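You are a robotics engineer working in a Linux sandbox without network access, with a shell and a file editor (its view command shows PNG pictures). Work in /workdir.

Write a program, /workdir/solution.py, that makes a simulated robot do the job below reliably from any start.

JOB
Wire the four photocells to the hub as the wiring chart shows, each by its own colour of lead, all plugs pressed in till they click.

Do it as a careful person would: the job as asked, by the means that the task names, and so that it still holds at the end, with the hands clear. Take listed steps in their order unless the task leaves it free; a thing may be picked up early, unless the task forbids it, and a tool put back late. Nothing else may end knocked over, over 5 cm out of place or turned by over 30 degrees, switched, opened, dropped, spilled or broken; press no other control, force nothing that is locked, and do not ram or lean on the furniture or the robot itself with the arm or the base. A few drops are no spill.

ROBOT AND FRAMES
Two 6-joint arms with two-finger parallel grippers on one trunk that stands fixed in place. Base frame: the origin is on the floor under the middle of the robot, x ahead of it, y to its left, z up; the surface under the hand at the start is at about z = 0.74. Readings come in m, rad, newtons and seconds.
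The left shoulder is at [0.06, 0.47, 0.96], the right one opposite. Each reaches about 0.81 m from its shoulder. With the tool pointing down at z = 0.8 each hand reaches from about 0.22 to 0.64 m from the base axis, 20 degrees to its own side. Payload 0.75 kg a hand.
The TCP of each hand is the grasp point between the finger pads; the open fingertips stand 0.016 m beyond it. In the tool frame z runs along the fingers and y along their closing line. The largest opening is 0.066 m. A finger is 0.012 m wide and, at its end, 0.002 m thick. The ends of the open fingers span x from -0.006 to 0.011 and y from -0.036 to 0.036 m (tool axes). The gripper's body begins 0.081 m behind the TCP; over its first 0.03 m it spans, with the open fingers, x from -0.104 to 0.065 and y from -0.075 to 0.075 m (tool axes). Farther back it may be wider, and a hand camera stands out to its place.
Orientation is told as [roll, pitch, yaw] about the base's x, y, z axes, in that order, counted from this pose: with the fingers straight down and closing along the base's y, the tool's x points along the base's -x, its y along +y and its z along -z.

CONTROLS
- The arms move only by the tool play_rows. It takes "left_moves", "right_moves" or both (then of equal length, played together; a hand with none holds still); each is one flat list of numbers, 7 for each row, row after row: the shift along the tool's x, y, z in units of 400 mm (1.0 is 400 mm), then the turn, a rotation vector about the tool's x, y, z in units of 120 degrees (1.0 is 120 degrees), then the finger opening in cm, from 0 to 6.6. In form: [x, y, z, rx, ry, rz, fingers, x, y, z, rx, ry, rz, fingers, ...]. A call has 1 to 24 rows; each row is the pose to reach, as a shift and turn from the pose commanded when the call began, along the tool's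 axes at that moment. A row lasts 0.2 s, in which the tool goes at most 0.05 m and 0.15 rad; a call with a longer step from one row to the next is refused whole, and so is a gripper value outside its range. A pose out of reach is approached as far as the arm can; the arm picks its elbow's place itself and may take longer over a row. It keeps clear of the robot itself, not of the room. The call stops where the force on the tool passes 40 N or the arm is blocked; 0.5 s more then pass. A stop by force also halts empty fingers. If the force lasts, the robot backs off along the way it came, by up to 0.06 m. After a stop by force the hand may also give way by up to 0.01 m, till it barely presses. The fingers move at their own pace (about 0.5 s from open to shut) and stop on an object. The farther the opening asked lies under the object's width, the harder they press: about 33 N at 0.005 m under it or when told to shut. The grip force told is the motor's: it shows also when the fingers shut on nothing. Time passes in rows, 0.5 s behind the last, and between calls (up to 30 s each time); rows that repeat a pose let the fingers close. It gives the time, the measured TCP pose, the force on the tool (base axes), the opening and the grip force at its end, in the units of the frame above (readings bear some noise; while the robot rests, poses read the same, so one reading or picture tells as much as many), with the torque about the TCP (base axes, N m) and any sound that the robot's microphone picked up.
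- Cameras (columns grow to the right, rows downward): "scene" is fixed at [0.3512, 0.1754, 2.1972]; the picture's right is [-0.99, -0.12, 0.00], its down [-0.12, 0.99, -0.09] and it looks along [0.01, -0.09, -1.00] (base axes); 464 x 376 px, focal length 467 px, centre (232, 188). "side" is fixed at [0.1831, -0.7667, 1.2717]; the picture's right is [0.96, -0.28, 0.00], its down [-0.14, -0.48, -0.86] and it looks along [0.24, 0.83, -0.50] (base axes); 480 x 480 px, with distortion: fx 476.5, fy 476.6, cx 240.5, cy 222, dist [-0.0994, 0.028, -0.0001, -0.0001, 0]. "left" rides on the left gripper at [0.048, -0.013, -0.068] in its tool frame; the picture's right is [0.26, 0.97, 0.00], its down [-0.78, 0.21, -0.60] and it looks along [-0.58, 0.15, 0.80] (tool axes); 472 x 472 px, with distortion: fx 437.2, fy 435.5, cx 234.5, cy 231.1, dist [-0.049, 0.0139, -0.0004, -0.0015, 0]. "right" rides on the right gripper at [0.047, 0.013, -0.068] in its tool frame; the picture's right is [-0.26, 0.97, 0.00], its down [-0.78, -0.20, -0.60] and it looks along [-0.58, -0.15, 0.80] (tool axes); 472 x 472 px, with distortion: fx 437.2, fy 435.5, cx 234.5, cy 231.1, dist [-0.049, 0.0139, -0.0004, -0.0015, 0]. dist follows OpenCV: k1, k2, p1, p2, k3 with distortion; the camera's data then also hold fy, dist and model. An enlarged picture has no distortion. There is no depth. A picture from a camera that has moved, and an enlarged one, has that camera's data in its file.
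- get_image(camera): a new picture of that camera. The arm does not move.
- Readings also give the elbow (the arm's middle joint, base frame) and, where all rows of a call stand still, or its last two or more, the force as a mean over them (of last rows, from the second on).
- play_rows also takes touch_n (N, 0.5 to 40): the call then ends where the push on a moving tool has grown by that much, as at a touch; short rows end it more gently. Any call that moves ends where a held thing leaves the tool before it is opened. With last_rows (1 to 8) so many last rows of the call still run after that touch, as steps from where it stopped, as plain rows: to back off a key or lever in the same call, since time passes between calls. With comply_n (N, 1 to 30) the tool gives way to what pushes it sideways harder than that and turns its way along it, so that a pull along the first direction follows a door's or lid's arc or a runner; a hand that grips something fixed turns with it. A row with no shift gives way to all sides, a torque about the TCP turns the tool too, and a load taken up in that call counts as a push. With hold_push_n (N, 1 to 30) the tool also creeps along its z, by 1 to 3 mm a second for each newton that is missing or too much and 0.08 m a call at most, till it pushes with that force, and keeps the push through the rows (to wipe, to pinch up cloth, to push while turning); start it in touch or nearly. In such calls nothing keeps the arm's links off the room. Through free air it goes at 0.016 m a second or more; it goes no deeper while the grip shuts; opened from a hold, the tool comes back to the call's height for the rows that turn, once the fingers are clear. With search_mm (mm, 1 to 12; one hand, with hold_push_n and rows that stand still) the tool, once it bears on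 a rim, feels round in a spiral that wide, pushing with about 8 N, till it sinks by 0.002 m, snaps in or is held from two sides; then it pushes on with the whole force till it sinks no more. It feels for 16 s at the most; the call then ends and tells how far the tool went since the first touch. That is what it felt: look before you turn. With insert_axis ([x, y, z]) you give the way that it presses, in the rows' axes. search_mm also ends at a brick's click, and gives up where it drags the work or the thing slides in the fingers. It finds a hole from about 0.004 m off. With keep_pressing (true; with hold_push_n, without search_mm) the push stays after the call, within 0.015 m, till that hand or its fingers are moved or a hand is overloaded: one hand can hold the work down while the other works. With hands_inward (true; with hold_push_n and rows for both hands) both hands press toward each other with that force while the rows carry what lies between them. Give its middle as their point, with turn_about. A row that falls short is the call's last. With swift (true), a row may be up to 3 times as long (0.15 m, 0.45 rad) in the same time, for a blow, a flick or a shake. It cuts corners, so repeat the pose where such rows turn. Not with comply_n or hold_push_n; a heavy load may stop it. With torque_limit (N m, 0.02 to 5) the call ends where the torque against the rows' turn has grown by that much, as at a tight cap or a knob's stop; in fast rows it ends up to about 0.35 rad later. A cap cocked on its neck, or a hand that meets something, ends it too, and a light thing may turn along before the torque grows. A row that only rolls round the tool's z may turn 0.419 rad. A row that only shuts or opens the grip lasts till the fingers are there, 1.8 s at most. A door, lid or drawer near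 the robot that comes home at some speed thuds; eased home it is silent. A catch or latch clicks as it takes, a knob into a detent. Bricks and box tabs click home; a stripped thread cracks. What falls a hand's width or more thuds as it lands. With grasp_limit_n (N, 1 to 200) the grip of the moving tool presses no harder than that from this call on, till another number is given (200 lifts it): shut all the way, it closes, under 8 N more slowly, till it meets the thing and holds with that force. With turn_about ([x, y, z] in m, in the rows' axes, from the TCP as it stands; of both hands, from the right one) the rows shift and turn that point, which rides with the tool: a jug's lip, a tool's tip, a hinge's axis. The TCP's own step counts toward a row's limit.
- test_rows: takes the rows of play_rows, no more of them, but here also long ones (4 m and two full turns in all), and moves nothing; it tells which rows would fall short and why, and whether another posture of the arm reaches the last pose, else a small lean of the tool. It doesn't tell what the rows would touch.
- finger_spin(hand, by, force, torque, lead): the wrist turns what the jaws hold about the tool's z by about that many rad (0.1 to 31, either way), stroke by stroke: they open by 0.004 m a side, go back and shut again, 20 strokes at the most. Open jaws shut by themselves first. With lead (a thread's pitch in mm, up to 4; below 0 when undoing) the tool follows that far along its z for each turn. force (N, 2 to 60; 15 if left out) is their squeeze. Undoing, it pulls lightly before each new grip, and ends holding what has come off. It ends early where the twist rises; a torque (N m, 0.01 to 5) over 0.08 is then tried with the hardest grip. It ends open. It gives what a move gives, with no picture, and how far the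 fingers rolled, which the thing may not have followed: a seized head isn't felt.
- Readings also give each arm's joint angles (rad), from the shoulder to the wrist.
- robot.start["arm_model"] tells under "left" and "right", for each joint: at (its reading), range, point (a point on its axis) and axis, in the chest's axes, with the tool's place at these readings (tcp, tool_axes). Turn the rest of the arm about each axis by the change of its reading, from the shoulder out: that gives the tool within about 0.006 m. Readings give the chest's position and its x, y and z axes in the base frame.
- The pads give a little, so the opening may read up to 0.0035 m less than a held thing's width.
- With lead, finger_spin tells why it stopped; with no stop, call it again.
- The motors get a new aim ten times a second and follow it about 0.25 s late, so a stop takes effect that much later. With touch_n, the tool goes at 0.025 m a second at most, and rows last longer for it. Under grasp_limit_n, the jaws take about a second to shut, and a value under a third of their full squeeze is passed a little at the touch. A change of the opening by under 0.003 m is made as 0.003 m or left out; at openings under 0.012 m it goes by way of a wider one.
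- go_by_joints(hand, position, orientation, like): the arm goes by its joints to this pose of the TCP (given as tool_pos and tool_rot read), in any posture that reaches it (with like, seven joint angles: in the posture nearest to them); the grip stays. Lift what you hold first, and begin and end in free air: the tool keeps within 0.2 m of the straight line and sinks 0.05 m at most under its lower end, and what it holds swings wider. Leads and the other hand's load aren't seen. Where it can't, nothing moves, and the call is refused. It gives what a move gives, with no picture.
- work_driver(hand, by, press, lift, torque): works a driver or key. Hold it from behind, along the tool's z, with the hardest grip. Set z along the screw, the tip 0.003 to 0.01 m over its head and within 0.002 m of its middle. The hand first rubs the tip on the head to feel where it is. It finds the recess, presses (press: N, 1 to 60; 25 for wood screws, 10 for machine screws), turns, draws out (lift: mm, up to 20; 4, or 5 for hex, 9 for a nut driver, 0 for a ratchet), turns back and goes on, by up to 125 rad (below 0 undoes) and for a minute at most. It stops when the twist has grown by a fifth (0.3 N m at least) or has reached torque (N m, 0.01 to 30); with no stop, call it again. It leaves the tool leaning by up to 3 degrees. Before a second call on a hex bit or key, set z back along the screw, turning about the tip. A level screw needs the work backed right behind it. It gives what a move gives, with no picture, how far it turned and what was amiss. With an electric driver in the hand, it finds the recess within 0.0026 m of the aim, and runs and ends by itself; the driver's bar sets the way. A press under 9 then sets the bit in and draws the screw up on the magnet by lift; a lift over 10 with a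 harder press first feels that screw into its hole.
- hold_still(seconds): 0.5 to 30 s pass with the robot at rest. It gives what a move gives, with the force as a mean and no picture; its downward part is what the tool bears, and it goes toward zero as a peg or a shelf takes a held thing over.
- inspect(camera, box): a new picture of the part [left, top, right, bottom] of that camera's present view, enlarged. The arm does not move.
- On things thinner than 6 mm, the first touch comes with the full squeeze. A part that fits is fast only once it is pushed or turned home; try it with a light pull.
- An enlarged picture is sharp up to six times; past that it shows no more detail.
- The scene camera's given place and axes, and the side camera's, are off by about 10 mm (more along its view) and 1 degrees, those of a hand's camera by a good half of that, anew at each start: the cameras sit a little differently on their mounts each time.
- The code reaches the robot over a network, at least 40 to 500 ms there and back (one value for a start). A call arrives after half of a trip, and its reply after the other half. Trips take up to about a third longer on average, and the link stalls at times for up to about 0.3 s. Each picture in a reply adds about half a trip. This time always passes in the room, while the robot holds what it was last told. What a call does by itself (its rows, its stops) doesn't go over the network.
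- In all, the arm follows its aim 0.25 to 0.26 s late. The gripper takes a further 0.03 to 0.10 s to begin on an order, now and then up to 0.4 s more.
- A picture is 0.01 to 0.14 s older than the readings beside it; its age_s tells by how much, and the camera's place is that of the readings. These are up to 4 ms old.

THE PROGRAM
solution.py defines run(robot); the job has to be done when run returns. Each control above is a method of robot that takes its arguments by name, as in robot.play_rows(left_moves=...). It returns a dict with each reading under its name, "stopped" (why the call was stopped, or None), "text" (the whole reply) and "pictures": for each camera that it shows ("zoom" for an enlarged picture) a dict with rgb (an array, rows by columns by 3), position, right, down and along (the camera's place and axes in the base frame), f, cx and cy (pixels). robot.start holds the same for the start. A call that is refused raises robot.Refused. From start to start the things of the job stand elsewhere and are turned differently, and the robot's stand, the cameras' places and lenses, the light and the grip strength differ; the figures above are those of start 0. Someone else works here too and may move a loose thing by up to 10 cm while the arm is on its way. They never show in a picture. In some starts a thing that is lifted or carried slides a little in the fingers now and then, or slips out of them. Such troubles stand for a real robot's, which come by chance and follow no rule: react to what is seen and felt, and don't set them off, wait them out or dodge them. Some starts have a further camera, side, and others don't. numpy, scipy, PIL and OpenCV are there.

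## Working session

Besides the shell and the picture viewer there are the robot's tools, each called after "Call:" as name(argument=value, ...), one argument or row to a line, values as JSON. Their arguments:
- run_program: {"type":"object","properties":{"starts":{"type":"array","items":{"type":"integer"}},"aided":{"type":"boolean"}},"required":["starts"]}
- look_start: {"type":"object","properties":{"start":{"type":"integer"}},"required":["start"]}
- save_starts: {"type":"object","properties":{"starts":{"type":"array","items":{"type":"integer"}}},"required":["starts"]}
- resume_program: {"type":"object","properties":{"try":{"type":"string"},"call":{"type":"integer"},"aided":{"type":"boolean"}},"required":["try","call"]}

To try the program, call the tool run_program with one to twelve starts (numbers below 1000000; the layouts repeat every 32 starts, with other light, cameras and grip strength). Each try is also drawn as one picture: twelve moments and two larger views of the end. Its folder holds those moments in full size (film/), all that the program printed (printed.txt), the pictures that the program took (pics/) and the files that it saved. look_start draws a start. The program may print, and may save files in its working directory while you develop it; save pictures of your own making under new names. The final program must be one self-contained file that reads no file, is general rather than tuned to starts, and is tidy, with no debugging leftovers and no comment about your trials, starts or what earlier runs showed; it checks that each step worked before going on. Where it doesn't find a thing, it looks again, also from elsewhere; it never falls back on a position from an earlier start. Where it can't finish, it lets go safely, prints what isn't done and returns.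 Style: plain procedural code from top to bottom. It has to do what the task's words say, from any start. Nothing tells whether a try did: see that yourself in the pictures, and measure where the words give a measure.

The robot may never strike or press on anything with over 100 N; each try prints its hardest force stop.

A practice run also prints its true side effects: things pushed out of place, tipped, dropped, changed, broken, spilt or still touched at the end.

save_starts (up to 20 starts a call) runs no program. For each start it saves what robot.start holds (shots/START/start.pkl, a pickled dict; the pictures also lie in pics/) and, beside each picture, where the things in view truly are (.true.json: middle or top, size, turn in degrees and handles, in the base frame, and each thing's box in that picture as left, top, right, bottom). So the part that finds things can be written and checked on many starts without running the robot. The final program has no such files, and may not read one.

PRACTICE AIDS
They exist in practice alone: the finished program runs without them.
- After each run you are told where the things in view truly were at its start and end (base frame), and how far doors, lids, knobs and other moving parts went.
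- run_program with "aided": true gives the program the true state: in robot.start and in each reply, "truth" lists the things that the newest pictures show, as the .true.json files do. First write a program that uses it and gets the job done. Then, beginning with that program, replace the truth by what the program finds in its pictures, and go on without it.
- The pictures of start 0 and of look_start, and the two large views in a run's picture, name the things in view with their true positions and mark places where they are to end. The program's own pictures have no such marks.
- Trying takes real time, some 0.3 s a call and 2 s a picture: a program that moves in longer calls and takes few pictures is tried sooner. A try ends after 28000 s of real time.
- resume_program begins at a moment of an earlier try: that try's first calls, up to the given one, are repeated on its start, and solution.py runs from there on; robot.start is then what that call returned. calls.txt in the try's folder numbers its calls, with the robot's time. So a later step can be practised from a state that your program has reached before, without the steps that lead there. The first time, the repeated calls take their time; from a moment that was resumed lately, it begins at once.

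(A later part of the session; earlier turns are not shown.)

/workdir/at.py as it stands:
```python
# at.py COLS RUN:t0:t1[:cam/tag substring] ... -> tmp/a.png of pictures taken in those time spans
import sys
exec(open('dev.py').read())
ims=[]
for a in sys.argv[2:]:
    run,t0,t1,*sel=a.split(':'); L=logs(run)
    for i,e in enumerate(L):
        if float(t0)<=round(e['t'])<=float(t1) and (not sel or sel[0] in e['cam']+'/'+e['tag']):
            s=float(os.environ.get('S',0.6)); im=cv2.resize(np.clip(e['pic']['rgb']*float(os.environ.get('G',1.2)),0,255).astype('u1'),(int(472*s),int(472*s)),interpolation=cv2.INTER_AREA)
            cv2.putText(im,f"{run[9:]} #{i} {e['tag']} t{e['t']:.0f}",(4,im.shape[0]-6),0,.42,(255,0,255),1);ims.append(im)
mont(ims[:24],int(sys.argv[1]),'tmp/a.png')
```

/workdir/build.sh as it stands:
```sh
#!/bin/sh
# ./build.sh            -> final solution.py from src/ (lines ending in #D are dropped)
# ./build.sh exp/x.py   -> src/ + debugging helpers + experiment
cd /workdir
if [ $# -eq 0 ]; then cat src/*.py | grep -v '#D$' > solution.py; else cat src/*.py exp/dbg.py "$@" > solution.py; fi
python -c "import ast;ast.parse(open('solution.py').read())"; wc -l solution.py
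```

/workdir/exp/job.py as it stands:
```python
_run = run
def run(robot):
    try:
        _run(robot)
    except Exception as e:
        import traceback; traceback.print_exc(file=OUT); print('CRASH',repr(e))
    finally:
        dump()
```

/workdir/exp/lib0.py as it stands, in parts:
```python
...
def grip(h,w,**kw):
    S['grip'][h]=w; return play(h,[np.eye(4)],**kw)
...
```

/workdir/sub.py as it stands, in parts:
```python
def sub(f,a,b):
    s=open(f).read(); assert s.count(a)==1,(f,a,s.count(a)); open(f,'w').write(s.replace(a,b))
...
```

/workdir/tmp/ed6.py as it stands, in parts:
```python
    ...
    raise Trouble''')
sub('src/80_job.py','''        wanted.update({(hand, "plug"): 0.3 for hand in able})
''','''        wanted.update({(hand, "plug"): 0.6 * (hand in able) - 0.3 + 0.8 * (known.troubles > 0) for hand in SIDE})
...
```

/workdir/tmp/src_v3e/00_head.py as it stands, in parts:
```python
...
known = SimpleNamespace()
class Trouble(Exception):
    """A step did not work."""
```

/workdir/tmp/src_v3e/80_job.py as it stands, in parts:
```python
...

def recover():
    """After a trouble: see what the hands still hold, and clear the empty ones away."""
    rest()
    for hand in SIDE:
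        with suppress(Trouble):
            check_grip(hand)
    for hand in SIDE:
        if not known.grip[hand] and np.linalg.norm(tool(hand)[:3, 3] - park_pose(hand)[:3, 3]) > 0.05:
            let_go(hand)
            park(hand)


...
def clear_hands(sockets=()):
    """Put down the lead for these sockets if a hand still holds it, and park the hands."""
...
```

```bash
cd /workdir && cat src/30_pictures.py src/40_fingers.py src/45_cameras.py src/50_rig.py src/52_chart.py
```

```text
# ---------------------------------------------------------------- pictures

def as_view(picture, balance=1.0):
    """A picture as a white-balanced pinhole view."""
    rgb, f = picture["rgb"], picture["f"]
    centre = np.array([picture["cx"], picture["cy"]]) - 0.5
    if picture.get("dist") is not None:
        lens = np.array([[f, 0, centre[0]], [0, picture.get("fy", f), centre[1]], [0, 0, 1]])
        ideal = np.array([[f, 0, centre[0]], [0, f, centre[1]], [0, 0, 1]])
        maps = cv2.initUndistortRectifyMap(lens, np.array(picture["dist"], float), None, ideal,
                                           rgb.shape[1::-1], cv2.CV_32FC1)
        rgb = cv2.remap(rgb, *maps, cv2.INTER_CUBIC, borderMode=cv2.BORDER_REPLICATE)
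    axes = np.column_stack([picture["right"], picture["down"], picture["along"]])
    return {"rgb": (rgb * balance).astype(np.float32), "f": f, "centre": centre,
            "pose": pose(turn(turn_of(axes)), picture["position"])}


def grey_balance(rgb):
    """Channel gains that make the dull, mid-bright parts of a picture grey."""
    pixels = rgb.reshape(-1, 3)[::7] + 1.0
    top = pixels.max(1)
    dull = pixels[(top > 60) & (top < 245) & (pixels.min(1) > 0.62 * top)]
    if len(dull) < 100:
        return np.ones(3)
    return 1 / np.median(dull / dull.mean(1, keepdims=True), axis=0)


def project(view, points):
    local = apply(inverse(view["pose"]), points)
    return view["centre"] + view["f"] * local[..., :2] / np.maximum(local[..., 2:], 1e-3)


def rays(view, pixels):
    flat = (np.asarray(pixels, float) - view["centre"]) / view["f"]
    return unit(np.concatenate([flat, np.ones_like(flat[..., :1])], -1)) @ view["pose"][:3, :3].T


def on_level(view, pixels, z):
    eye, d = view["pose"][:3, 3], rays(view, pixels)
    return eye + d * (z - eye[2]) / np.minimum(d[..., 2:], -1e-3)


def in_view(view, pixels, margin=2):
    size = np.array(view["rgb"].shape[1::-1])
    inside = np.all((pixels >= margin) & (pixels <= size - 1 - margin), axis=-1)
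    return inside & ~nearest(view["hidden"], pixels) if "hidden" in view else inside


def nearest(image, pixels):
    at = np.clip(pixels + 0.5, 0, np.array(image.shape[1::-1]) - 1).astype(int)
    return image[at[..., 1], at[..., 0]]


def sample(image, pixels):
    """Bilinear values of a one-channel image at pixels (..., 2)."""
    return ndimage.map_coordinates(image, [pixels[..., 1], pixels[..., 0]], order=1, mode="nearest")


def channel(view, name):
    """How light, dark or strongly of one colour each pixel is."""
    if name not in view:
        r, g, b = cv2.split(cv2.GaussianBlur(view["rgb"], (0, 0), 0.8))
        view.update(zip("rgb", 16 * np.sqrt(np.maximum([r, g, b], 0) + 4)))
        view["light"] = (r + g + b) / 3
        view["dark"] = -view["light"]
        view["top"] = np.maximum(r, np.maximum(g, b))
        view["red"] = r - g - np.abs(g - b)
        view["green"] = g - np.maximum(r, b)
        view["blue"] = np.minimum(b - r, 2.5 * (b - g))
        view["yellow"] = np.minimum(r, g) - b - 0.5 * np.abs(r - g)
        for colour in COLOURS:
            view[colour + " tint"] = 200 * view[colour] / (view["top"] + 25)
    return view[name]


def colour_mask(view, colour):
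    return channel(view, colour) > 0.24 * (channel(view, "top") + 25)


# An outline is (points, tangents, channels): points on edges of a model, where
# the named channel is higher on the side to which tangent x line of sight points
# ("any" takes any change across the edge).

def segment(a, b, count, name):
    t = (np.arange(count)[:, None] + 0.5) / count
    a, b = np.asarray(a, float), np.asarray(b, float)
    return a + t * (b - a), np.tile(unit(b - a), (count, 1)), np.full(count, name, "U12")


def arc(centre, radius, angles, name, sense=1):
    ring = np.column_stack([np.cos(angles), np.sin(angles), 0 * angles])
    return centre + radius * ring, sense * np.cross(UP, ring), np.full(len(angles), name, "U12")


def joined(parts):
    return tuple(np.concatenate(column) for column in zip(*parts))


def edge_pixels(view, T, points, tangents):
    """Pixels of outline points and the normals that point to the higher side."""
    pixels = project(view, apply(T, points))
    along = unit(project(view, apply(T, points + 1e-4 * tangents)) - pixels)
    return pixels, np.column_stack([along[:, 1], -along[:, 0]])


def find_edges(view, pixels, normals, names, reach):
    """Offset along each normal to the best rising edge within reach, and its strength."""
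    steps = np.arange(-reach - 2, reach + 2.1, 0.5)
    lines = pixels[:, None] + steps[:, None] * normals[:, None]
    rise = np.zeros(lines.shape[:2])
    for name in set(names):
        slopes = [2 * ndimage.gaussian_filter1d(sample(channel(view, part), lines[names == name]), 2.0, order=1,
                                                mode="nearest") for part in ("rgb" if name == "any" else [name])]
        rise[names == name] = np.sqrt(np.mean(np.square(slopes), axis=0)) if name == "any" else slopes[0]
    rise, steps = rise[:, 3:-3], steps[4:-4]
    before, middle, after = rise[:, :-2], rise[:, 1:-1], rise[:, 2:]
    peaks = np.where((middle >= before) & (middle > after), middle, 0)
    best = np.arange(len(pixels)), np.argmax(peaks * np.exp(-0.7 * (steps / reach) ** 2), axis=1)
    bend = np.minimum(before[best] - 2 * middle[best] + after[best], -1e-6)
    fine = np.clip(0.25 * (before[best] - after[best]) / bend, -0.5, 0.5)
    return steps[best[1]] + fine, peaks[best]


def fit_outline(view, outline_at, T, slack, reaches, prior=None):
    """Move the pose T till its outline lies on the picture's edges.

    slack is how far each of the six freedoms is expected to lie from prior.
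    Returns the pose and the share of the outline in view that found its edge.
    """
    prior = T if prior is None else prior
    slack, share = np.asarray(slack, float), 0.0
    for reach in reaches:
        points, tangents, names = outline_at(T)
        pixels, normals = edge_pixels(view, T, points, tangents)
        seen = in_view(view, pixels, 3)
        if seen.sum() < 12:
            return T, 0.0
        points, pixels, normals, names = points[seen], pixels[seen], normals[seen], names[seen]
        offsets, strength = find_edges(view, pixels, normals, names, reach)
        trust = np.clip((strength - 0.7) / 2.5, 0, 1)
        slopes = np.column_stack([
            ((project(view, apply(nudged(T, 1e-5 * e), points)) - pixels) * normals).sum(1) / 1e-5
            for e in np.eye(6)])
        away = inverse(prior) @ T
        away = np.r_[away[:3, 3], turn_of(away[:3, :3])]
        step = np.zeros(6)
        for scale in np.geomspace(reach, max(0.6, reach / 5), 6):
            weighted = slopes.T * trust / (1 + ((offsets - slopes @ step) / scale) ** 2) ** 2
            step = np.linalg.solve(weighted @ slopes + np.diag(slack ** -2.0),
                                   weighted @ offsets - away / slack ** 2)
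        T = nudged(T, step)
        share = np.mean(trust * (np.abs(offsets - slopes @ step) < 1.5))
    return T, share


def best_shift(view, outline, T, shifts, gap, full=40):
    """Of the shifts of pose T, the one with most contrast across the outline, and that contrast."""
    points, tangents, names = outline
    _, normals = edge_pixels(view, T, points, tangents)
    pixels = project(view, apply(T, points) + shifts[:, None])
    score = np.zeros(len(shifts))
    for name in set(names):
        at, across, image = pixels[:, names == name], gap * normals[names == name], channel(view, name)
        rise = nearest(image, at + across) - nearest(image, at - across)
        score += (np.tanh(rise / full) * in_view(view, at)).sum(1)
    return shifted(T, shifts[np.argmax(score)]), score.max() / len(points)


# ---------------------------------------------------------------- the fingers

def finger_outline(opening):
    """Edges of both fingertips in the tool frame, as the hand's camera sees them."""
    parts = []
    for s in (1, -1):
        near, far = np.array([0.008, s * opening / 2, 0.016]), np.array([-0.002, s * opening / 2, 0.016])
        outer = near + [0, s * 0.0016, 0]
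        for a, b, count in [(outer + 0.03 * np.array([0.2, s * 0.446, -1]), outer, 12),
                            (near - [0.001, 0, 0], far + [0.001, 0, 0], 8),
                            (far, far + 0.035 * np.array([-0.351, s * 0.097, -1]), 12)]:
            parts.append(segment(*((a, b) if s > 0 else (b, a)), count, "dark"))
    return joined(parts)


def fit_mount(views, nominal, opening):
    """The camera's pose in the tool frame, from pictures of the open fingers, and the fit's share."""
    view = dict(f=views[0]["f"], centre=views[0]["centre"], pose=nominal,
                rgb=np.mean([v["rgb"] for v in views], axis=0))
    outline, span = finger_outline(opening), np.arange(-0.018, 0.0181, 0.0015)
    T, _ = best_shift(view, outline, pose(), grid(span, span, span), 6)
    T, share = fit_outline(view, lambda _: outline, T, [0.02] * 3 + [0.012] * 3, (10, 6, 4, 3))
    return inverse(T) @ nominal, share


def hide_fingers(view, tool, opening):
    """Mark the pixels that the fingers cover."""
    hidden = np.zeros(view["rgb"].shape[:2], np.uint8)
    for s in (1, -1):
        corners = np.array([[0.008, 0, 0.016], [-0.002, 0, 0.016], [0.008, 0.0016, 0.016], [0.019, 0.003, -0.034],
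                            [-0.0196, 0.0048, -0.034], [0.018, 0.024, -0.034], [-0.02, 0.06, -0.034]])
        pixels = project(view, apply(tool, (corners + [0, opening / 2, 0]) * [1, s, 1]))
        cv2.fillConvexPoly(hidden, cv2.convexHull(np.clip(pixels, -2e4, 2e4).astype(np.int32)), 1)
    view["hidden"] = cv2.dilate(hidden, np.ones((7, 7), np.uint8)) > 0


# ---------------------------------------------------------------- taking pictures

def take(camera, box=None):
    if box is None:
        return known.robot.get_image(camera=camera)["pictures"][camera]
    return known.robot.inspect(camera=camera, box=[int(round(b)) for b in box])["pictures"]["zoom"]


def hand_view(hand):
    view = as_view(take(hand), known.balance[hand])
    view["pose"] = tool(hand) @ known.mount[hand]
    hide_fingers(view, tool(hand), width(hand))
    return view


def scene_view(around=None, span=None):
    """The scene camera's view; with around, enlarged so that it spans that many metres there."""
    box = None
    if around is not None:
        whole, size = known.scene, np.array(known.scene["rgb"].shape[1::-1])
        half = min(0.5 * span * whole["f"] / np.linalg.norm(around - whole["pose"][:3, 3]), size.min() / 2)
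        middle = np.clip(project(whole, around), half, size - half)
        box = [*(middle - half), *(middle + half)]
    view = as_view(take("scene", box), known.balance["scene"])
    view["pose"] = known.scene_error @ view["pose"]
    return view


# ---------------------------------------------------------------- the rig

# The rig's frame: on its plate under the middle of the row of ports, x toward the photocells.
PLATE_Z = TABLE_Z + 0.008
PORTS = np.array([[0, (2.5 - k) * 0.038, 0.038] for k in range(6)])
CELLS = np.array([[0.112, (1.5 - k) * 0.074, 0.074] for k in range(4)])
CELL_NAMES = ("LANE", "WIDE", "PUSHER", "OUTFEED")
PORT_NAMES = tuple(f"port {k + 1}" for k in range(6))
SOCKETS = dict(zip(CELL_NAMES + PORT_NAMES, (*CELLS, *PORTS)))
HOLE_RADIUS = 0.00316


def socket_place(name):
    return apply(known.rig, SOCKETS[name])


def rig_outline(eye, with_holes=True):
    """Edges of labels, photocells, hub and socket holes, as seen from eye (in the rig's frame)."""
    parts = []
    for x, y, top in CELLS:
        label = [[0.0662, y - 0.0339, 0], [0.0861, y - 0.0339, 0], [0.0861, y + 0.0339, 0], [0.0662, y + 0.0339, 0]]
        parts += [segment(label[k], label[(k + 1) % 4], 5 if k % 2 else 3, "yellow") for k in range(4)]
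        spot = [[0.111, y + 0.011, 0], [0.1013, y + 0.011, 0], [0.1013, y - 0.011, 0], [0.111, y - 0.011, 0]]
        parts += [segment(a, b, 2, "red") for a, b in zip(spot, spot[1:])]
        across = unit(np.cross(UP, [x, y, 0] - eye))
        for s in (1, -1):
            for radius, low, high, name in [(0.00767, top - 0.009, top - 0.002, "dark"), (0.0087, 0.016, 0.026, "red")]:
                foot = [x, y, 0] + s * radius * across
                parts.append(segment(*[foot + high * UP, foot + low * UP][::s], 2, name))
    if with_holes:
        parts += [arc(socket, HOLE_RADIUS, np.arange(10) * np.pi / 5, "dark") for socket in SOCKETS.values()]
    parts.append(segment([0.0144, -0.12, 0.0263], [0.0144, 0.12, 0.0263], 8, "dark"))
    for s in (1, -1):
        z = 0 if s * eye[1] > 0.1245 else 0.0263
        parts.append(segment(*[[0.012, s * 0.1245, z], [-0.03, s * 0.1245, z]][::s], 4, "dark"))
    return joined(parts)


def rig_outline_for(view, with_holes=True):
    return lambda T: rig_outline(apply(inverse(T), view["pose"][:3, 3]), with_holes)


def rig_from_above(view, guess, reach):
    """The rig's pose within reach of a guess in a view from far above, and the fit's share."""
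    pixel = np.linalg.norm(guess[:3, 3] - view["pose"][:3, 3]) / view["f"]
    span, best = np.arange(-reach, reach, 3 * pixel), (None, -1)
    for yaw in np.arange(-0.15, 0.16, 0.03):
        T = guess @ pose(about_z(yaw))
        found = best_shift(view, rig_outline_for(view, False)(T), T, grid(span, span, [0]), 2.5)
        best = max(best, found, key=lambda f: f[1])
    return fit_outline(view, rig_outline_for(view), best[0], [0.01, 0.01, 0.003, 0.003, 0.003, 0.05], (4, 3, 2))


def rig_from_near(view, guess, wide):
    """The rig's pose in a hand's view, and the fit's share; wide searches far around the guess."""
    span, slack, fits = np.arange(-0.048, 0.049, 0.004), [0.02] * 3 + [0.06] * 3, []
    for yaw in (-0.09, -0.045, 0, 0.045, 0.09) if wide else (0,):
        T = guess @ pose(about_z(yaw))
        if wide:
            T, _ = best_shift(view, rig_outline_for(view, False)(T), T, grid(span, span, span[6:19:3]), 6)
        T, _ = fit_outline(view, rig_outline_for(view, False), T, slack, (12, 10, 8, 6))
        fits.append(fit_outline(view, rig_outline_for(view), T, slack, (5, 4, 3)))
    return max(fits, key=lambda f: f[1])


def note_sighting(hand, view, T):
    """Keep where the rig's edges lie in a hand's view, for calibrate."""
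    points, tangents, names = rig_outline_for(view)(T)
    pixels, normals = edge_pixels(view, T, points, tangents)
    offsets, strength = find_edges(view, pixels, normals, names, 3)
    good = in_view(view, pixels, 5) & (strength > 2.5) & (np.abs(offsets) < 2)
    known.sightings.append(dict(hand=hand, tool=read_tool(hand), joints=read_joints(hand), f=view["f"],
                                centre=view["centre"], points=points[good], normals=normals[good],
                                pixels=(pixels + offsets[:, None] * normals)[good]))


def calibrate():
    """Fit the rig's place, the joints' zero errors and the cameras' mounts to all sightings."""
    spread = np.r_[0.05, 0.05, 0.001, 0.1,
                   np.tile([0.02, 0.01, 0.01, 0.05, 0.05, 0.05] + [0.0007] * 3 + [0.005] * 3, 2)]

    def unpack(x):
        x = x * spread
        arms = dict(zip(SIDE, x[4:].reshape(2, 12)))
        return (nudged(known.rig_guess, [*x[:3], 0, 0, x[3]]), {hand: arms[hand][:6] for hand in SIDE},
                {hand: nudged(known.finger_mount[hand], arms[hand][6:]) for hand in SIDE})

    def misfit(x):
        rig, offsets, mounts = unpack(x)
        errors = [x]
        for seen in known.sightings:
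            hand = seen["hand"]
            camera = corrected(hand, seen["tool"], seen["joints"], offsets[hand]) @ mounts[hand]
            pixels = project(dict(seen, pose=camera), apply(rig, seen["points"]))
            errors.append(((pixels - seen["pixels"]) * seen["normals"]).sum(1) / 6)
        return np.concatenate(errors)

    fit = least_squares(misfit, known.calibration)
    known.calibration = fit.x
    known.rig, known.offsets, known.mount = unpack(fit.x)
    return 6 * np.sqrt(np.mean(fit.fun[len(spread):] ** 2))


# ---------------------------------------------------------------- the chart

# The chart's frame: in the middle of its lower edge, x up the sheet, z out of it.
CHART_LEAN = about_y(np.radians(-60))
CHART_BOX = ([0, -0.21, -0.2], [0.306, 0.21, 0])
DRAWN_CELLS = np.array([[0.228, (1.5 - k) * 0.105, 0] for k in range(4)])
DRAWN_PORTS = np.array([[0.084, (2.5 - k) * 0.0534, 0] for k in range(6)])


def chart_outline():
    """Edges of the circles that stand for photocells and ports, and of the bar that stands for the hub."""
    angles = (np.arange(8) + 0.5) * np.pi / 4
    bar = [[0.0435, -0.1705, 0], [0.098, -0.1705, 0], [0.098, 0.1705, 0], [0.0435, 0.1705, 0]]
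    return joined([arc(centre, 0.0115, angles, "red") for centre in DRAWN_CELLS]
                  + [arc(centre, 0.009, angles, "light") for centre in DRAWN_PORTS]
                  + [segment(bar[k], bar[(k + 1) % 4], 12 if k % 2 else 4, "dark") for k in range(4)])


def find_chart(view):
    """The pose of the chart, which stands behind the rig, and the fit's share."""
    outline, foot = chart_outline(), apply(known.rig, [0.22, 0, TABLE_Z - PLATE_Z])
    shifts = grid(np.arange(-0.12, 0.13, 0.008), np.arange(-0.26, 0.261, 0.006), [0])
    T, _ = max((best_shift(view, outline, pose(about_z(yaw) @ CHART_LEAN, foot), shifts, 4)
                for yaw in np.arange(-0.3, 0.31, 0.05)), key=lambda found: found[1])
    return fit_outline(view, lambda _: outline, T, [0.01] * 3 + [0.03] * 3, (8, 6, 4, 3))


def drawn_colours(view, chart):
    """For each socket whose place on the chart is in view, the colour of the line that ends there, or None."""
    stub, colours = grid(np.linspace(-0.004, 0.004, 5), [-0.0015, 0, 0.0015], [0]), {}
    for name, place in zip(SOCKETS, np.r_[DRAWN_CELLS - [0.02, 0, 0], DRAWN_PORTS + [0.022, 0, 0]]):
        pixels = project(view, apply(chart, place + stub))
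        if in_view(view, pixels, 4).all():
            tints = [np.median(sample(channel(view, colour + " tint"), pixels)) for colour in COLOURS]
            colours[name] = COLOURS[np.argmax(tints)] if max(tints) > 35 else None
    return colours


def wiring_from(colours):
    """For each colour its photocell and port, or None if what was read makes no whole wiring."""
    ends = {colour: [[name for name in names if colours.get(name) == colour] for names in (CELL_NAMES, PORT_NAMES)]
            for colour in COLOURS}
    if all(len(cells) == len(ports) == 1 for cells, ports in ends.values()):
        return {colour: (cells[0], ports[0]) for colour, (cells, ports) in ends.items()}
    return None
```

```bash
cd /workdir && cp -r src tmp/src_v3f && cat > tmp/ed8.py <<'EOF'
from sub import *
sub('src/80_job.py','''            recover()
    raise Trouble(f"no end''','''            recover()
            if known.troubles == 2 and len(empty) == 2 and "plug" not in known.grip.values():
                clear_hands()
    raise Trouble(f"no end''')
EOF
cat sub.py; PYTHONPATH=$PYTHONPATH:. python tmp/ed8.py && ./build.sh exp/job.py; cat tb.sh tr.sh
```

```text
def sub(f,a,b):
    s=open(f).read(); assert s.count(a)==1,(f,a,s.count(a)); open(f,'w').write(s.replace(a,b))
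def between(f,a,b,new):
    s=open(f).read(); i=s.index(a); j=s.index(b,i) if b else len(s); open(f,'w').write(s[:i]+new+s[j:])
2022 solution.py
#!/bin/sh
# tb.sh RUN : troubles of each start of a run
for d in runs/$1_start*; do printf "%s: " ${d#runs/}; grep -E "TROUBLE|FELT|no click|boot|ALL DONE|PULLED|Error|HEARD [^Ns]" $d/trace.txt | sed -E 's/\(the readings.*//; s/; the commanded.*//; s/ STOP None//' | cut -c1-110 | tr '\n' '|'; echo; done
#!/bin/sh
# tr.sh RUN : short story of each start of a run
for d in runs/$1_start*; do echo "== $d"; grep -E "STEP|TROUBLE|CLICK|no click|boot|ALL DONE|STOP [a-zA-Z]{5}" $d/trace.txt | sed -E "s/\{'left': '?([A-Za-z]+)'?, 'right': '?([A-Za-z]+)'?\}/\1,\2/; s/\['//g; s/'\]//g; s/', '/+/g; s/\(the readings.*//; s/STEP //; s/None/-/g" | cut -c1-${W:-150} | tr '\n' '|' ; echo; done
```

Call:
run_program(
  starts=[83,94,95,70,75,74,68,115,44,45],
)

```text
start 83: the program ran to its end; ended at 1662 s after 934 calls; force stops 0; side effects: none; picture: runs/041_start83/film.png
truly, at the start (base frame, m): yellow lead middle [0.317, -0.3, 0.744]; yellow plug middle [0.189, -0.305, 0.746], turned -83.0 degrees; yellow plug middle [0.198, -0.346, 0.746], turned -78.0 degrees; green lead middle [0.307, 0.277, 0.743]; green plug middle [0.214, 0.247, 0.746], turned -95.0 degrees; green plug middle [0.21, 0.199, 0.746], turned -95.0 degrees; blue lead middle [0.35, 0.53, 0.743]; blue plug middle [0.222, 0.526, 0.746], turned -77.0 degrees; blue plug middle [0.232, 0.48, 0.746], turned -77.0 degrees; red lead middle [0.392, -0.254, 0.744]; red plug middle [0.298, -0.166, 0.746], turned -122.0 degrees; red plug middle [0.275, -0.208, 0.746], turned -122.0 degrees; wiring chart middle [0.597, 0.048, 0.873], turned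 -87.0 degrees
truly, at the end (base frame, m): yellow lead middle [0.386, 0.055, 0.853]; yellow plug middle [0.412, 0.19, 0.838], turned -122.0 degrees; yellow plug middle [0.3, 0.023, 0.801], turned 162.0 degrees; green lead middle [0.362, 0.112, 0.871]; green plug middle [0.412, 0.117, 0.838], turned -114.0 degrees; green plug middle [0.3, 0.174, 0.802], turned -26.0 degrees; blue lead middle [0.367, -0.026, 0.825]; blue plug middle [0.412, 0.043, 0.838], turned 68.0 degrees; blue plug middle [0.3, -0.015, 0.801], turned -168.0 degrees; red lead middle [0.327, -0.012, 0.85]; red plug middle [0.412, -0.031, 0.837], turned -68.0 degrees; red plug middle [0.3, 0.098, 0.802], turned 68.0 degrees; short belt module middle [0.225, -0.72, 0.747], turned -91.0 degrees; long belt module middle [0.315, -0.735, 0.747], turned -91.0 degrees; short belt module middle [0.397, -0.835, 0.747], turned -87.0 degrees
All four photocells are wired; each plug clicked home.

start 94: the program ran to its end; ended at 1218 s after 881 calls; force stops 0; side effects: none; picture: runs/041_start94/film.png
truly, at the start (base frame, m): yellow lead middle [0.393, -0.207, 0.745]; yellow plug middle [0.275, -0.257, 0.746], turned -57.0 degrees; yellow plug middle [0.303, -0.297, 0.746], turned -58.0 degrees; green lead middle [0.539, 0.35, 0.743]; green plug middle [0.412, 0.33, 0.746], turned -70.0 degrees; green plug middle [0.428, 0.285, 0.746], turned -70.0 degrees; blue lead middle [0.408, 0.496, 0.743]; blue plug middle [0.28, 0.494, 0.746], turned -78.0 degrees; blue plug middle [0.29, 0.447, 0.746], turned -78.0 degrees; red lead middle [0.405, -0.207, 0.745]; red plug middle [0.312, -0.109, 0.746], turned -129.0 degrees; red plug middle [0.291, -0.165, 0.747], turned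 -129.0 degrees; wiring chart middle [0.719, 0.123, 0.873], turned -93.0 degrees
truly, at the end (base frame, m): yellow lead middle [0.458, -0.046, 0.849]; yellow plug middle [0.438, -0.028, 0.757], turned -123.0 degrees; yellow plug middle [0.425, -0.088, 0.761], turned -139.0 degrees; green lead middle [0.476, 0.125, 0.838]; green plug middle [0.512, 0.117, 0.837], turned -102.0 degrees; green plug middle [0.4, 0.175, 0.801], turned 65.0 degrees; blue lead middle [0.443, -0.026, 0.821]; blue plug middle [0.512, 0.043, 0.838], turned 69.0 degrees; blue plug middle [0.4, -0.015, 0.801], turned 104.0 degrees; red lead middle [0.432, 0.016, 0.865]; red plug middle [0.512, -0.031, 0.837], turned 144.0 degrees; red plug middle [0.401, 0.099, 0.802], turned 6.0 degrees; short belt module middle [0.325, -0.72, 0.747], turned -91.0 degrees; long belt module middle [0.235, -0.735, 0.747], turned -88.0 degrees; long belt module middle [0.415, -0.735, 0.747], turned -91.0 degrees; short belt module middle [0.235, -0.835, 0.747], turned -88.0 degrees
The yellow lead is put down again: the yellow lead is nowhere to be picked up.
The yellow lead is put down again: the yellow lead is nowhere to be picked up.
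The yellow lead is put down again: the yellow lead is nowhere to be picked up.
The yellow lead is put down again: the yellow lead is nowhere to be picked up.
Not done: the yellow lead from LANE to port 5.

start 95: the program ran to its end; ended at 2062 s after 987 calls; force stops 1, the hardest at 44 N; side effects: none; picture: runs/041_start95/film.png
truly, at the start (base frame, m): yellow lead middle [0.435, -0.306, 0.745]; yellow plug middle [0.315, -0.354, 0.747], turned -62.0 degrees; yellow plug middle [0.342, -0.395, 0.746], turned -55.0 degrees; green lead middle [0.455, 0.265, 0.743]; green plug middle [0.33, 0.237, 0.746], turned -67.0 degrees; green plug middle [0.348, 0.193, 0.746], turned -67.0 degrees; blue lead middle [0.51, 0.37, 0.743]; blue plug middle [0.387, 0.408, 0.746], turned -96.0 degrees; blue plug middle [0.382, 0.36, 0.746], turned -96.0 degrees; red lead middle [0.379, -0.287, 0.744]; red plug middle [0.269, -0.228, 0.746], turned -113.0 degrees; red plug middle [0.251, -0.269, 0.746], turned -109.0 degrees; wiring chart middle [0.632, -0.051, 0.873], turned -90.0 degrees
truly, at the end (base frame, m): yellow lead middle [0.387, -0.024, 0.924]; yellow plug middle [0.35, -0.077, 0.802], turned 148.0 degrees; yellow plug middle [0.462, 0.091, 0.838], turned -9.0 degrees; green lead middle [0.373, -0.016, 0.834]; green plug middle [0.462, 0.017, 0.838], turned 81.0 degrees; green plug middle [0.35, 0.075, 0.801], turned 129.0 degrees; blue lead middle [0.399, -0.134, 0.829]; blue plug middle [0.35, -0.115, 0.801], turned -123.0 degrees; blue plug middle [0.462, -0.057, 0.837], turned -75.0 degrees; red lead middle [0.443, -0.02, 0.856]; red plug middle [0.35, -0.001, 0.801], turned -6.0 degrees; red plug middle [0.462, -0.131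, 0.838], turned -17.0 degrees; long belt module middle [0.365, -0.835, 0.747], turned -91.0 degrees
The yellow lead is put down again: a cord holds the left hand back.
All four photocells are wired; each plug clicked home.

start 70: the program ran to its end; ended at 1418 s after 871 calls; force stops 0; side effects: none; picture: runs/041_start70/film.png
truly, at the start (base frame, m): yellow lead middle [0.372, -0.266, 0.743]; yellow plug middle [0.254, -0.317, 0.746], turned -56.0 degrees; yellow plug middle [0.281, -0.356, 0.746], turned -56.0 degrees; green lead middle [0.425, 0.288, 0.745]; green plug middle [0.294, 0.274, 0.746], turned -75.0 degrees; green plug middle [0.318, 0.224, 0.746], turned -75.0 degrees; blue lead middle [0.41, 0.321, 0.744]; blue plug middle [0.312, 0.406, 0.746], turned -121.0 degrees; blue plug middle [0.294, 0.366, 0.746], turned -123.0 degrees; red lead middle [0.396, -0.109, 0.761]; red plug middle [0.278, -0.14, 0.746], turned -67.0 degrees; red plug middle [0.297, -0.184, 0.746], turned -67.0 degrees; wiring chart middle [0.679, -0.053, 0.873], turned -91.0 degrees
truly, at the end (base frame, m): yellow lead middle [0.399, 0.072, 0.869]; yellow plug middle [0.4, -0.027, 0.801], turned 111.0 degrees; yellow plug middle [0.512, 0.141, 0.838], turned 64.0 degrees; green lead middle [0.463, 0.153, 0.82]; green plug middle [0.4, 0.125, 0.802], turned -149.0 degrees; green plug middle [0.512, 0.068, 0.838], turned 54.0 degrees; blue lead middle [0.443, -0.068, 0.828]; blue plug middle [0.4, -0.065, 0.802], turned 100.0 degrees; blue plug middle [0.512, -0.007, 0.837], turned 46.0 degrees; red lead middle [0.502, 0.031, 0.867]; red plug middle [0.4, 0.049, 0.801], turned -142.0 degrees; red plug middle [0.512, -0.081, 0.837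], turned -17.0 degrees; short belt module middle [0.325, -0.77, 0.747], turned -91.0 degrees; long belt module middle [0.235, -0.785, 0.747], turned -88.0 degrees; long belt module middle [0.415, -0.785, 0.747], turned -91.0 degrees; long belt module middle [0.325, -0.885, 0.747], turned -93.0 degrees
All four photocells are wired; each plug clicked home.

start 75: the program ran to its end; ended at 818 s after 530 calls; force stops 0; side effects: none; picture: runs/041_start75/film.png
truly, at the start (base frame, m): yellow lead middle [0.401, -0.279, 0.744]; yellow plug middle [0.277, -0.324, 0.746], turned -60.0 degrees; yellow plug middle [0.308, -0.36, 0.746], turned -63.0 degrees; green lead middle [0.449, 0.364, 0.743]; green plug middle [0.324, 0.336, 0.746], turned -67.0 degrees; green plug middle [0.343, 0.292, 0.746], turned -67.0 degrees; blue lead middle [0.451, 0.473, 0.743]; blue plug middle [0.323, 0.478, 0.746], turned -82.0 degrees; blue plug middle [0.33, 0.431, 0.746], turned -82.0 degrees; red lead middle [0.398, -0.221, 0.745]; red plug middle [0.294, -0.163, 0.746], turned -103.0 degrees; red plug middle [0.27, -0.19, 0.746], turned -109.0 degrees; wiring chart middle [0.65, 0.128, 0.873], turned -96.0 degrees
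truly, at the end (base frame, m): yellow lead middle [0.444, 0.011, 0.887]; yellow plug middle [0.462, 0.141, 0.839], turned -149.0 degrees; yellow plug middle [0.35, -0.027, 0.801], turned 180.0 degrees; green lead middle [0.369, 0.046, 0.833]; green plug middle [0.462, 0.067, 0.838], turned 75.0 degrees; green plug middle [0.35, 0.125, 0.801], turned 133.0 degrees; blue lead middle [0.404, -0.08, 0.823]; blue plug middle [0.35, -0.065, 0.802], turned -103.0 degrees; blue plug middle [0.462, -0.007, 0.837], turned -84.0 degrees; red lead middle [0.434, 0.031, 0.843]; red plug middle [0.462, -0.081, 0.837], turned -121.0 degrees; red plug middle [0.35, 0.049, 0.802], turned -95.0 degrees; short belt module middle [0.275, -0.77, 0.747], turned -91.0 degrees; long belt module middle [0.185, -0.785, 0.747], turned -88.0 degrees; long belt module middle [0.365, -0.785, 0.747], turned -91.0 degrees; long belt module middle [0.275, -0.885, 0.747], turned -93.0 degrees
All four photocells are wired; each plug clicked home.

start 74: the program ran to its end; ended at 958 s after 557 calls; force stops 0; side effects: none; picture: runs/041_start74/film.png
truly, at the start (base frame, m): yellow lead middle [0.556, -0.361, 0.744]; yellow plug middle [0.436, -0.369, 0.746], turned -68.0 degrees; yellow plug middle [0.434, -0.418, 0.746], turned -74.0 degrees; green lead middle [0.515, 0.228, 0.743]; green plug middle [0.387, 0.22, 0.746], turned -76.0 degrees; green plug middle [0.399, 0.174, 0.746], turned -76.0 degrees; blue lead middle [0.521, 0.34, 0.743]; blue plug middle [0.393, 0.353, 0.746], turned -85.0 degrees; blue plug middle [0.398, 0.305, 0.746], turned -85.0 degrees; red lead middle [0.531, -0.303, 0.744]; red plug middle [0.409, -0.255, 0.746], turned -106.0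 degrees; red plug middle [0.406, -0.303, 0.746], turned -101.0 degrees
truly, at the end (base frame, m): yellow lead middle [0.517, -0.095, 0.872]; yellow plug middle [0.451, -0.128, 0.803], turned -98.0 degrees; yellow plug middle [0.562, 0.04, 0.838], turned 14.0 degrees; green lead middle [0.459, -0.048, 0.846]; green plug middle [0.562, -0.033, 0.837], turned 75.0 degrees; green plug middle [0.45, 0.025, 0.801], turned 81.0 degrees; blue lead middle [0.51, -0.183, 0.829]; blue plug middle [0.45, -0.165, 0.801], turned -79.0 degrees; blue plug middle [0.562, -0.107, 0.838], turned -88.0 degrees; red lead middle [0.544, -0.082, 0.846]; red plug middle [0.451, -0.051, 0.802], turned 151.0 degrees; red plug middle [0.562, -0.181, 0.838], turned -27.0 degrees; long belt module middle [0.285, -0.885, 0.747], turned -88.0 degrees; short belt module middle [0.375, -0.87, 0.747], turned -91.0 degrees
All four photocells are wired; each plug clicked home.

start 68: the program ran to its end; ended at 922 s after 545 calls; force stops 0; side effects: none; picture: runs/041_start68/film.png
truly, at the start (base frame, m): yellow lead middle [0.336, -0.387, 0.743]; yellow plug middle [0.213, -0.423, 0.746], turned -63.0 degrees; yellow plug middle [0.235, -0.466, 0.746], turned -63.0 degrees; green lead middle [0.354, 0.246, 0.743]; green plug middle [0.229, 0.271, 0.746], turned -90.0 degrees; green plug middle [0.228, 0.223, 0.746], turned -90.0 degrees; blue lead middle [0.45, 0.432, 0.743]; blue plug middle [0.328, 0.396, 0.746], turned -63.0 degrees; blue plug middle [0.35, 0.354, 0.746], turned -63.0 degrees; red lead middle [0.406, -0.221, 0.743]; red plug middle [0.278, -0.212, 0.746], turned -83.0 degrees; red plug middle [0.284, -0.26, 0.746], turned -83.0 degrees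; wiring chart middle [0.575, 0.061, 0.873], turned -90.0 degrees
truly, at the end (base frame, m): yellow lead middle [0.404, -0.029, 0.884]; yellow plug middle [0.412, 0.091, 0.838], turned -93.0 degrees; yellow plug middle [0.3, -0.077, 0.801], turned -119.0 degrees; green lead middle [0.363, 0.107, 0.842]; green plug middle [0.3, 0.075, 0.801], turned 44.0 degrees; green plug middle [0.412, 0.017, 0.837], turned -12.0 degrees; blue lead middle [0.363, -0.139, 0.844]; blue plug middle [0.301, -0.114, 0.802], turned -70.0 degrees; blue plug middle [0.412, -0.057, 0.838], turned -95.0 degrees; red lead middle [0.398, -0.023, 0.83]; red plug middle [0.412, -0.131, 0.837], turned -124.0 degrees; red plug middle [0.3, -0.001, 0.801], turned -168.0 degrees; long belt module middle [0.315, -0.835, 0.747], turned -91.0 degrees
truly, parts that move: door lever turns from 0 (shut) to 40 (open) degrees: -0 at the start, -0 to -0 on the way, -0 at the end
All four photocells are wired; each plug clicked home.

start 115: the program ran to its end; ended at 915 s after 558 calls; force stops 0; side effects: none; picture: runs/041_start115/film.png
truly, at the start (base frame, m): yellow lead middle [0.317, -0.3, 0.744]; yellow plug middle [0.189, -0.305, 0.746], turned -83.0 degrees; yellow plug middle [0.198, -0.346, 0.746], turned -78.0 degrees; green lead middle [0.307, 0.277, 0.743]; green plug middle [0.214, 0.247, 0.746], turned -95.0 degrees; green plug middle [0.21, 0.199, 0.746], turned -95.0 degrees; blue lead middle [0.35, 0.53, 0.743]; blue plug middle [0.222, 0.526, 0.746], turned -77.0 degrees; blue plug middle [0.232, 0.48, 0.746], turned -77.0 degrees; red lead middle [0.392, -0.254, 0.744]; red plug middle [0.298, -0.166, 0.746], turned -122.0 degrees; red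 plug middle [0.275, -0.208, 0.746], turned -122.0 degrees; wiring chart middle [0.597, 0.048, 0.873], turned -87.0 degrees
truly, at the end (base frame, m): yellow lead middle [0.393, 0.058, 0.851]; yellow plug middle [0.412, 0.191, 0.837], turned -130.0 degrees; yellow plug middle [0.3, 0.023, 0.801], turned -172.0 degrees; green lead middle [0.336, 0.107, 0.896]; green plug middle [0.3, 0.174, 0.802], turned 31.0 degrees; green plug middle [0.412, 0.117, 0.837], turned -111.0 degrees; blue lead middle [0.363, -0.023, 0.823]; blue plug middle [0.412, 0.043, 0.838], turned 66.0 degrees; blue plug middle [0.3, -0.015, 0.801], turned -160.0 degrees; red lead middle [0.378, 0.076, 0.846]; red plug middle [0.3, 0.099, 0.803], turned 64.0 degrees; red plug middle [0.412, -0.031, 0.839], turned 132.0 degrees; short belt module middle [0.225, -0.72, 0.747], turned -91.0 degrees; long belt module middle [0.315, -0.735, 0.747], turned -91.0 degrees; long belt module middle [0.135, -0.735, 0.747], turned -88.0 degrees; long belt module middle [0.225, -0.835, 0.747], turned -93.0 degrees
All four photocells are wired; each plug clicked home.

start 44: the program ran to its end; ended at 1208 s after 706 calls; force stops 0; side effects: none; picture: runs/041_start44/film.png
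truly, at the start (base frame, m): yellow lead middle [0.414, -0.464, 0.743]; yellow plug middle [0.301, -0.405, 0.746], turned -107.0 degrees; yellow plug middle [0.287, -0.451, 0.746], turned -107.0 degrees; green lead middle [0.4, 0.259, 0.743]; green plug middle [0.277, 0.222, 0.746], turned -63.0 degrees; green plug middle [0.299, 0.18, 0.746], turned -63.0 degrees; blue lead middle [0.44, 0.422, 0.743]; blue plug middle [0.316, 0.387, 0.746], turned -63.0 degrees; blue plug middle [0.338, 0.344, 0.746], turned -63.0 degrees; red lead middle [0.396, -0.264, 0.743]; red plug middle [0.269, -0.259, 0.746], turned -81.0 degrees; red plug middle [0.276, -0.307, 0.746], turned -81.0 degrees; wiring chart middle [0.653, -0.105, 0.873], turned -98.0 degrees
truly, at the end (base frame, m): yellow lead middle [0.35, -0.009, 0.869]; yellow plug middle [0.35, -0.126, 0.802], turned 41.0 degrees; yellow plug middle [0.462, 0.041, 0.837], turned 59.0 degrees; green lead middle [0.371, -0.055, 0.837]; green plug middle [0.35, 0.025, 0.801], turned -134.0 degrees; green plug middle [0.462, -0.033, 0.838], turned -76.0 degrees; blue lead middle [0.411, -0.182, 0.829]; blue plug middle [0.35, -0.165, 0.801], turned -76.0 degrees; blue plug middle [0.462, -0.107, 0.837], turned -81.0 degrees; red lead middle [0.444, -0.079, 0.84]; red plug middle [0.35, -0.051, 0.801], turned -158.0 degrees; red plug middle [0.462, -0.181, 0.838], turned -30.0 degrees; short belt module middle [0.275, -0.87, 0.747], turned -91.0 degrees; long belt module middle [0.185, -0.885, 0.747], turned -88.0 degrees; long belt module middle [0.365, -0.885, 0.747], turned -91.0 degrees
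All four photocells are wired; each plug clicked home.

start 45: the program ran to its end; ended at 1133 s after 565 calls; force stops 0; side effects: none; picture: runs/041_start45/film.png
truly, at the start (base frame, m): yellow lead middle [0.376, -0.386, 0.743]; yellow plug middle [0.288, -0.293, 0.746], turned -125.0 degrees; yellow plug middle [0.26, -0.333, 0.746], turned -125.0 degrees; green lead middle [0.44, 0.215, 0.743]; green plug middle [0.338, 0.268, 0.746], turned -128.0 degrees; green plug middle [0.309, 0.23, 0.746], turned -128.0 degrees; blue lead middle [0.542, 0.32, 0.743]; blue plug middle [0.435, 0.39, 0.746], turned -112.0 degrees; blue plug middle [0.417, 0.345, 0.746], turned -112.0 degrees; red lead middle [0.398, -0.16, 0.743]; red plug middle [0.267, -0.166, 0.746], turned -69.0 degrees; red plug middle [0.284, -0.211, 0.746], turned -69.0 degrees
truly, at the end (base frame, m): yellow lead middle [0.403, 0.071, 0.84]; yellow plug middle [0.4, -0.027, 0.802], turned 95.0 degrees; yellow plug middle [0.512, 0.141, 0.837], turned 84.0 degrees; green lead middle [0.461, 0.132, 0.825]; green plug middle [0.4, 0.125, 0.801], turned -153.0 degrees; green plug middle [0.512, 0.067, 0.838], turned 56.0 degrees; blue lead middle [0.463, -0.086, 0.833]; blue plug middle [0.4, -0.065, 0.801], turned -71.0 degrees; blue plug middle [0.512, -0.007, 0.838], turned -82.0 degrees; red lead middle [0.475, 0.007, 0.831]; red plug middle [0.4, 0.048, 0.802], turned 77.0 degrees; red plug middle [0.512, -0.081, 0.837], turned -18.0 degrees; short belt module middle [0.325, -0.77, 0.747], turned -91.0 degrees; long belt module middle [0.235, -0.785, 0.747], turned -88.0 degrees; long belt module middle [0.415, -0.785, 0.747], turned -91.0 degrees;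 short belt module middle [0.235, -0.885, 0.747], turned -88.0 degrees
All four photocells are wired; each plug clicked home.
```

```bash
cd /workdir && ./tb.sh 041
```

```text
041_start115: 559 no click [-1.1077 -4.2079 -1.3798]|914 ALL DONE|
041_start44: 530 no click [-0.2588  1.4672 -6.4062]|865 no click [-0.9538 -0.2683 -9.7237]|1207 ALL DONE|
041_start45: 1002 TROUBLE the hanging yellow plug is out of sight|1132 ALL DONE|
041_start68: 922 ALL DONE|
041_start70: 409 TROUBLE stopped in row 1 (right hand): the held thing left the tool|452 TROUBLE stopped in row 1 (right hand): the held thing left the tool|510 TROUBLE the left hand holds the cord instead of the plug|887 no click [-0.1051 -0.4148 -7.2504]|1417 ALL DONE|
041_start74: 926 FELT right [ 0.4342 -0.1256  0.8909] [ 0.4441 -0.125   1.06  ] [0.7, 1.0, -1.7]|958 ALL DONE|
041_start75: 818 ALL DONE|
041_start83: 1135 TROUBLE the green plug hangs out of reach|1191 TROUBLE the green plug hangs out of reach|1303 HEARD pop|1661 ALL DONE|
041_start94: 693 TROUBLE the yellow lead is nowhere to be picked up|726 TROUBLE the yellow lead is nowhere to be picked up|761 TROUBLE the yellow lead is nowhere to be picked up|794 TROUBLE the yellow lead is nowhere to be picked up|832 TROUBLE the yellow lead is nowhere to be picked up|865 TROUBLE the yellow lead is nowhere to be picked up|901 TROUBLE the yellow lead is nowhere to be picked up|934 TROUBLE the yellow lead is nowhere to be picked up|972 TROUBLE the yellow lead is nowhere to be picked up|1005 TROUBLE the yellow lead is nowhere to be picked up|1041 TROUBLE the yellow lead is nowhere to be picked up|1074 TROUBLE the yellow lead is nowhere to be picked up|1112 TROUBLE the yellow lead is nowhere to be picked up|1145 TROUBLE the yellow lead is nowhere to be picked up|1181 TROUBLE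 the yellow lead is nowhere to be picked up|1214 TROUBLE the yellow lead is nowhere to be picked up|
041_start95: 1105 TROUBLE the yellow plug hangs out of reach|1216 TROUBLE the yellow plug does not show between the fingers|1222 FELT left [ 0.3477 -0.0716  0.8141] [ 0.348 -0.072  0.98 ] [1.3, 0.3, 0.0]|1222 TROUBLE a cord holds the left hand back|1227 FELT left [ 0.347  -0.0713  0.8142] [ 0.3477 -0.0717  0.98  ] [0.9, 0.3, 0.0]|1227 TROUBLE a cord holds the left hand back|1233 FELT left [ 0.3466 -0.0712  0.8143] [ 0.3471 -0.0714  0.98  ] [1.0, -0.1, -0.3]|1237 FELT left [ 0.3595 -0.0785  0.7995] [ 0.3372 -0.165   0.8184] [0.1, -3.8, 0.3]|1240 FELT left [ 0.3591 -0.0783  0.7997] [ 0.3595 -0.0785  0.98  ] [1.5, -3.6, 0.4]|1373 HEARD pop|1394 FELT left [0.3898 0.0794 1.1972] [0.4006 0.0859 1.28  ] [-0.8, -2.4, -1.8]|1406 FELT left [ 0.408  -0.0299  1.2122] [ 0.4092 -0.0252  1.28  ] [5.3, -4.9, 2.3]|1423 FELT left [0.3668 0.1563 1.1811] [0.3774 0.1574 1.28  ] [4.5, -5.5, 5.4]|1439 FELT left [0.4744 0.0374 1.1957] [0.4849 0.0544 1.28  ] [4.4, -4.8, 0.7]|1454 FELT left [0.3104 0.0236 1.2156] [0.3076 0.028  1.28  ] [2.6, -2.2, 0.4]|1454 TROUBLE a cord holds the left hand back|1461 HEARD pop|1628 TROUBLE the yellow plug does not show between the fingers|2061 ALL DONE|
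```

```bash
cd /workdir && W=110 ./tr.sh 041 | grep -A1 -E "start(94|95)" | cut -c1-4500
```

```text
== runs/041_start94
76 green left -,- WIDE+port 1|120 green left plug,- WIDE+port 1|157 green left plug,neck WIDE+port 1|194 CLICK WIDE [0. 0.] 0|205 green left -,neck port 1|230 green left plug,neck port 1|265 CLICK port 1 [0. 0.] 0|287 blue left+right -,- PUSHER+port 6|310 blue left+right neck,- PUSHER+port 6|346 blue left+right neck,plug PUSHER+port 6|373 CLICK PUSHER [0. 0.] 0|383 blue left+right neck,- port 6|425 blue left+right neck,plug port 6|457 CLICK port 6 [0. 0.] 0|478 red right+left -,- OUTFEED+port 3|498 red right+left -,neck OUTFEED+port 3|533 red right+left plug,neck OUTFEED+port 3|562 CLICK OUTFEED [0. 0.] 0|572 red left+right -,neck port 3|599 red left+right plug,neck port 3|639 CLICK port 3 [0. 0.] 0|660 yellow left -,- LANE+port 5|693 TROUBLE the yellow lead is nowhere to be picked up|695 yellow left -,- LANE+port 5|726 TROUBLE the yellow lead is nowhere to be picked up|730 yellow left -,- LANE+port 5|761 TROUBLE the yellow lead is nowhere to be picked up|762 yellow left -,- LANE+port 5|794 TROUBLE the yellow lead is nowhere to be picked up|797 yellow left -,- LANE+port 5|832 TROUBLE the yellow lead is nowhere to be picked up|833 yellow left -,- LANE+port 5|865 TROUBLE the yellow lead is nowhere to be picked up|869 yellow left -,- LANE+port 5|901 TROUBLE the yellow lead is nowhere to be picked up|903 yellow left -,- LANE+port 5|934 TROUBLE the yellow lead is nowhere to be picked up|937 yellow left -,- LANE+port 5|972 TROUBLE the yellow lead is nowhere to be picked up|973 yellow left -,- LANE+port 5|1005 TROUBLE the yellow lead is nowhere to be picked up|1009 yellow left -,- LANE+port 5|1041 TROUBLE the yellow lead is nowhere to be picked up|1042 yellow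 left -,- LANE+port 5|1074 TROUBLE the yellow lead is nowhere to be picked up|1077 yellow left -,- LANE+port 5|1112 TROUBLE the yellow lead is nowhere to be picked up|1113 yellow left -,- LANE+port 5|1145 TROUBLE the yellow lead is nowhere to be picked up|1149 yellow left -,- LANE+port 5|1181 TROUBLE the yellow lead is nowhere to be picked up|1182 yellow left -,- LANE+port 5|1214 TROUBLE the yellow lead is nowhere to be picked up|
== runs/041_start95
112 green right+left -,- WIDE+port 1|168 green right+left neck,- WIDE+port 1|212 green right+left neck,plug WIDE+port 1|241 CLICK WIDE [0. 0.] 0|253 green right+left neck,- port 1|299 green right+left neck,plug port 1|342 CLICK port 1 [0. 0.] 0|368 blue right+left -,- PUSHER+port 6|404 blue right+left neck,- PUSHER+port 6|448 blue right+left neck,plug PUSHER+port 6|487 CLICK PUSHER [0. 0.] 0|498 blue left+right neck,- port 6|554 blue left+right neck,plug port 6|599 CLICK port 6 [0. 0.] 0|624 red right -,- OUTFEED+port 3|653 red right -,plug OUTFEED+port 3|698 red right neck,plug OUTFEED+port 3|740 CLICK OUTFEED [0. 0.] 0|752 red left+right neck,- port 3|789 red left+right neck,plug port 3|830 CLICK port 3 [0. 0.] 0|856 yellow left+right -,- LANE+port 5|890 yellow left+right -,cord LANE+port 5|954 yellow left+right plug,cord LANE+port 5|970 yellow left+right plug,- LANE+port 5|1012 yellow left+right plug,neck LANE+port 5|1062 CLICK LANE [0. 0.] 0|1074 yellow left+right -,neck port 5|1105 TROUBLE the yellow plug hangs out of reach|1117 yellow left+right -,neck port 5|1155 yellow left+right plug,neck port 5|1216 TROUBLE the yellow plug does not show between the fingers|1219 yellow left+right cord,- port 5|1222 HEARD - STOP stopped in row 2 (left hand): the force on the tool changed by as much as was asked; the com|1222 TROUBLE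 a cord holds the left hand back|1225 yellow left+right cord,- port 5|1227 HEARD - STOP stopped in row 2 (left hand): the force on the tool changed by as much as was asked; the com|1227 TROUBLE a cord holds the left hand back|1233 HEARD - STOP stopped in row 2 (left hand): the force on the tool changed by as much as was asked; the com|1237 HEARD snap STOP stopped in row 2 (left hand): the force on the tool passed its limit at 44 N |1240 HEARD - STOP stopped in row 1 (left hand): the force on the tool changed by as much as was asked; the com|1261 yellow left+right -,- port 5|1377 yellow left+right plug,- LANE+port 5|1394 HEARD - STOP stopped in row 14 (left hand): the force on the tool changed by as much as was asked; the co|1406 HEARD - STOP stopped in row 4 (left hand): the force on the tool changed by as much as was asked; the com|1423 HEARD - STOP stopped in row 6 (left hand): the force on the tool changed by as much as was asked; the com|1439 HEARD - STOP stopped in row 4 (left hand): the force on the tool changed by as much as was asked; the com|1454 HEARD - STOP stopped in row 5 (left hand): the force on the tool changed by as much as was asked; the com|1454 TROUBLE a cord holds the left hand back|1457 yellow left+right plug,- LANE+port 5|1615 yellow left+right plug,neck LANE+port 5|1628 TROUBLE the yellow plug does not show between the fingers|1668 yellow left+right -,- LANE+port 5|1692 yellow left+right -,plug LANE+port 5|1885 yellow left+right neck,plug LANE+port 5|1940 CLICK LANE [0. 0.] 0|1951 yellow left+right neck,- port 5|1992 yellow left+right neck,plug port 5|2034 CLICK port 5 [0. 0.] 0|2061 ALL DONE|
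```

```bash
cd /workdir && PYTHONPATH=$PYTHONPATH:. S=0.55 python at.py 6 041_start94:470:695 && ls runs/041_start94/film | head -20
```

```text
00_0s.png
01_36s.png
02_77s.png
03_145s.png
04_205s.png
05_296s.png
06_371s.png
07_519s.png
08_726s.png
09_901s.png
10_1056s.png
11_1218s.png
```

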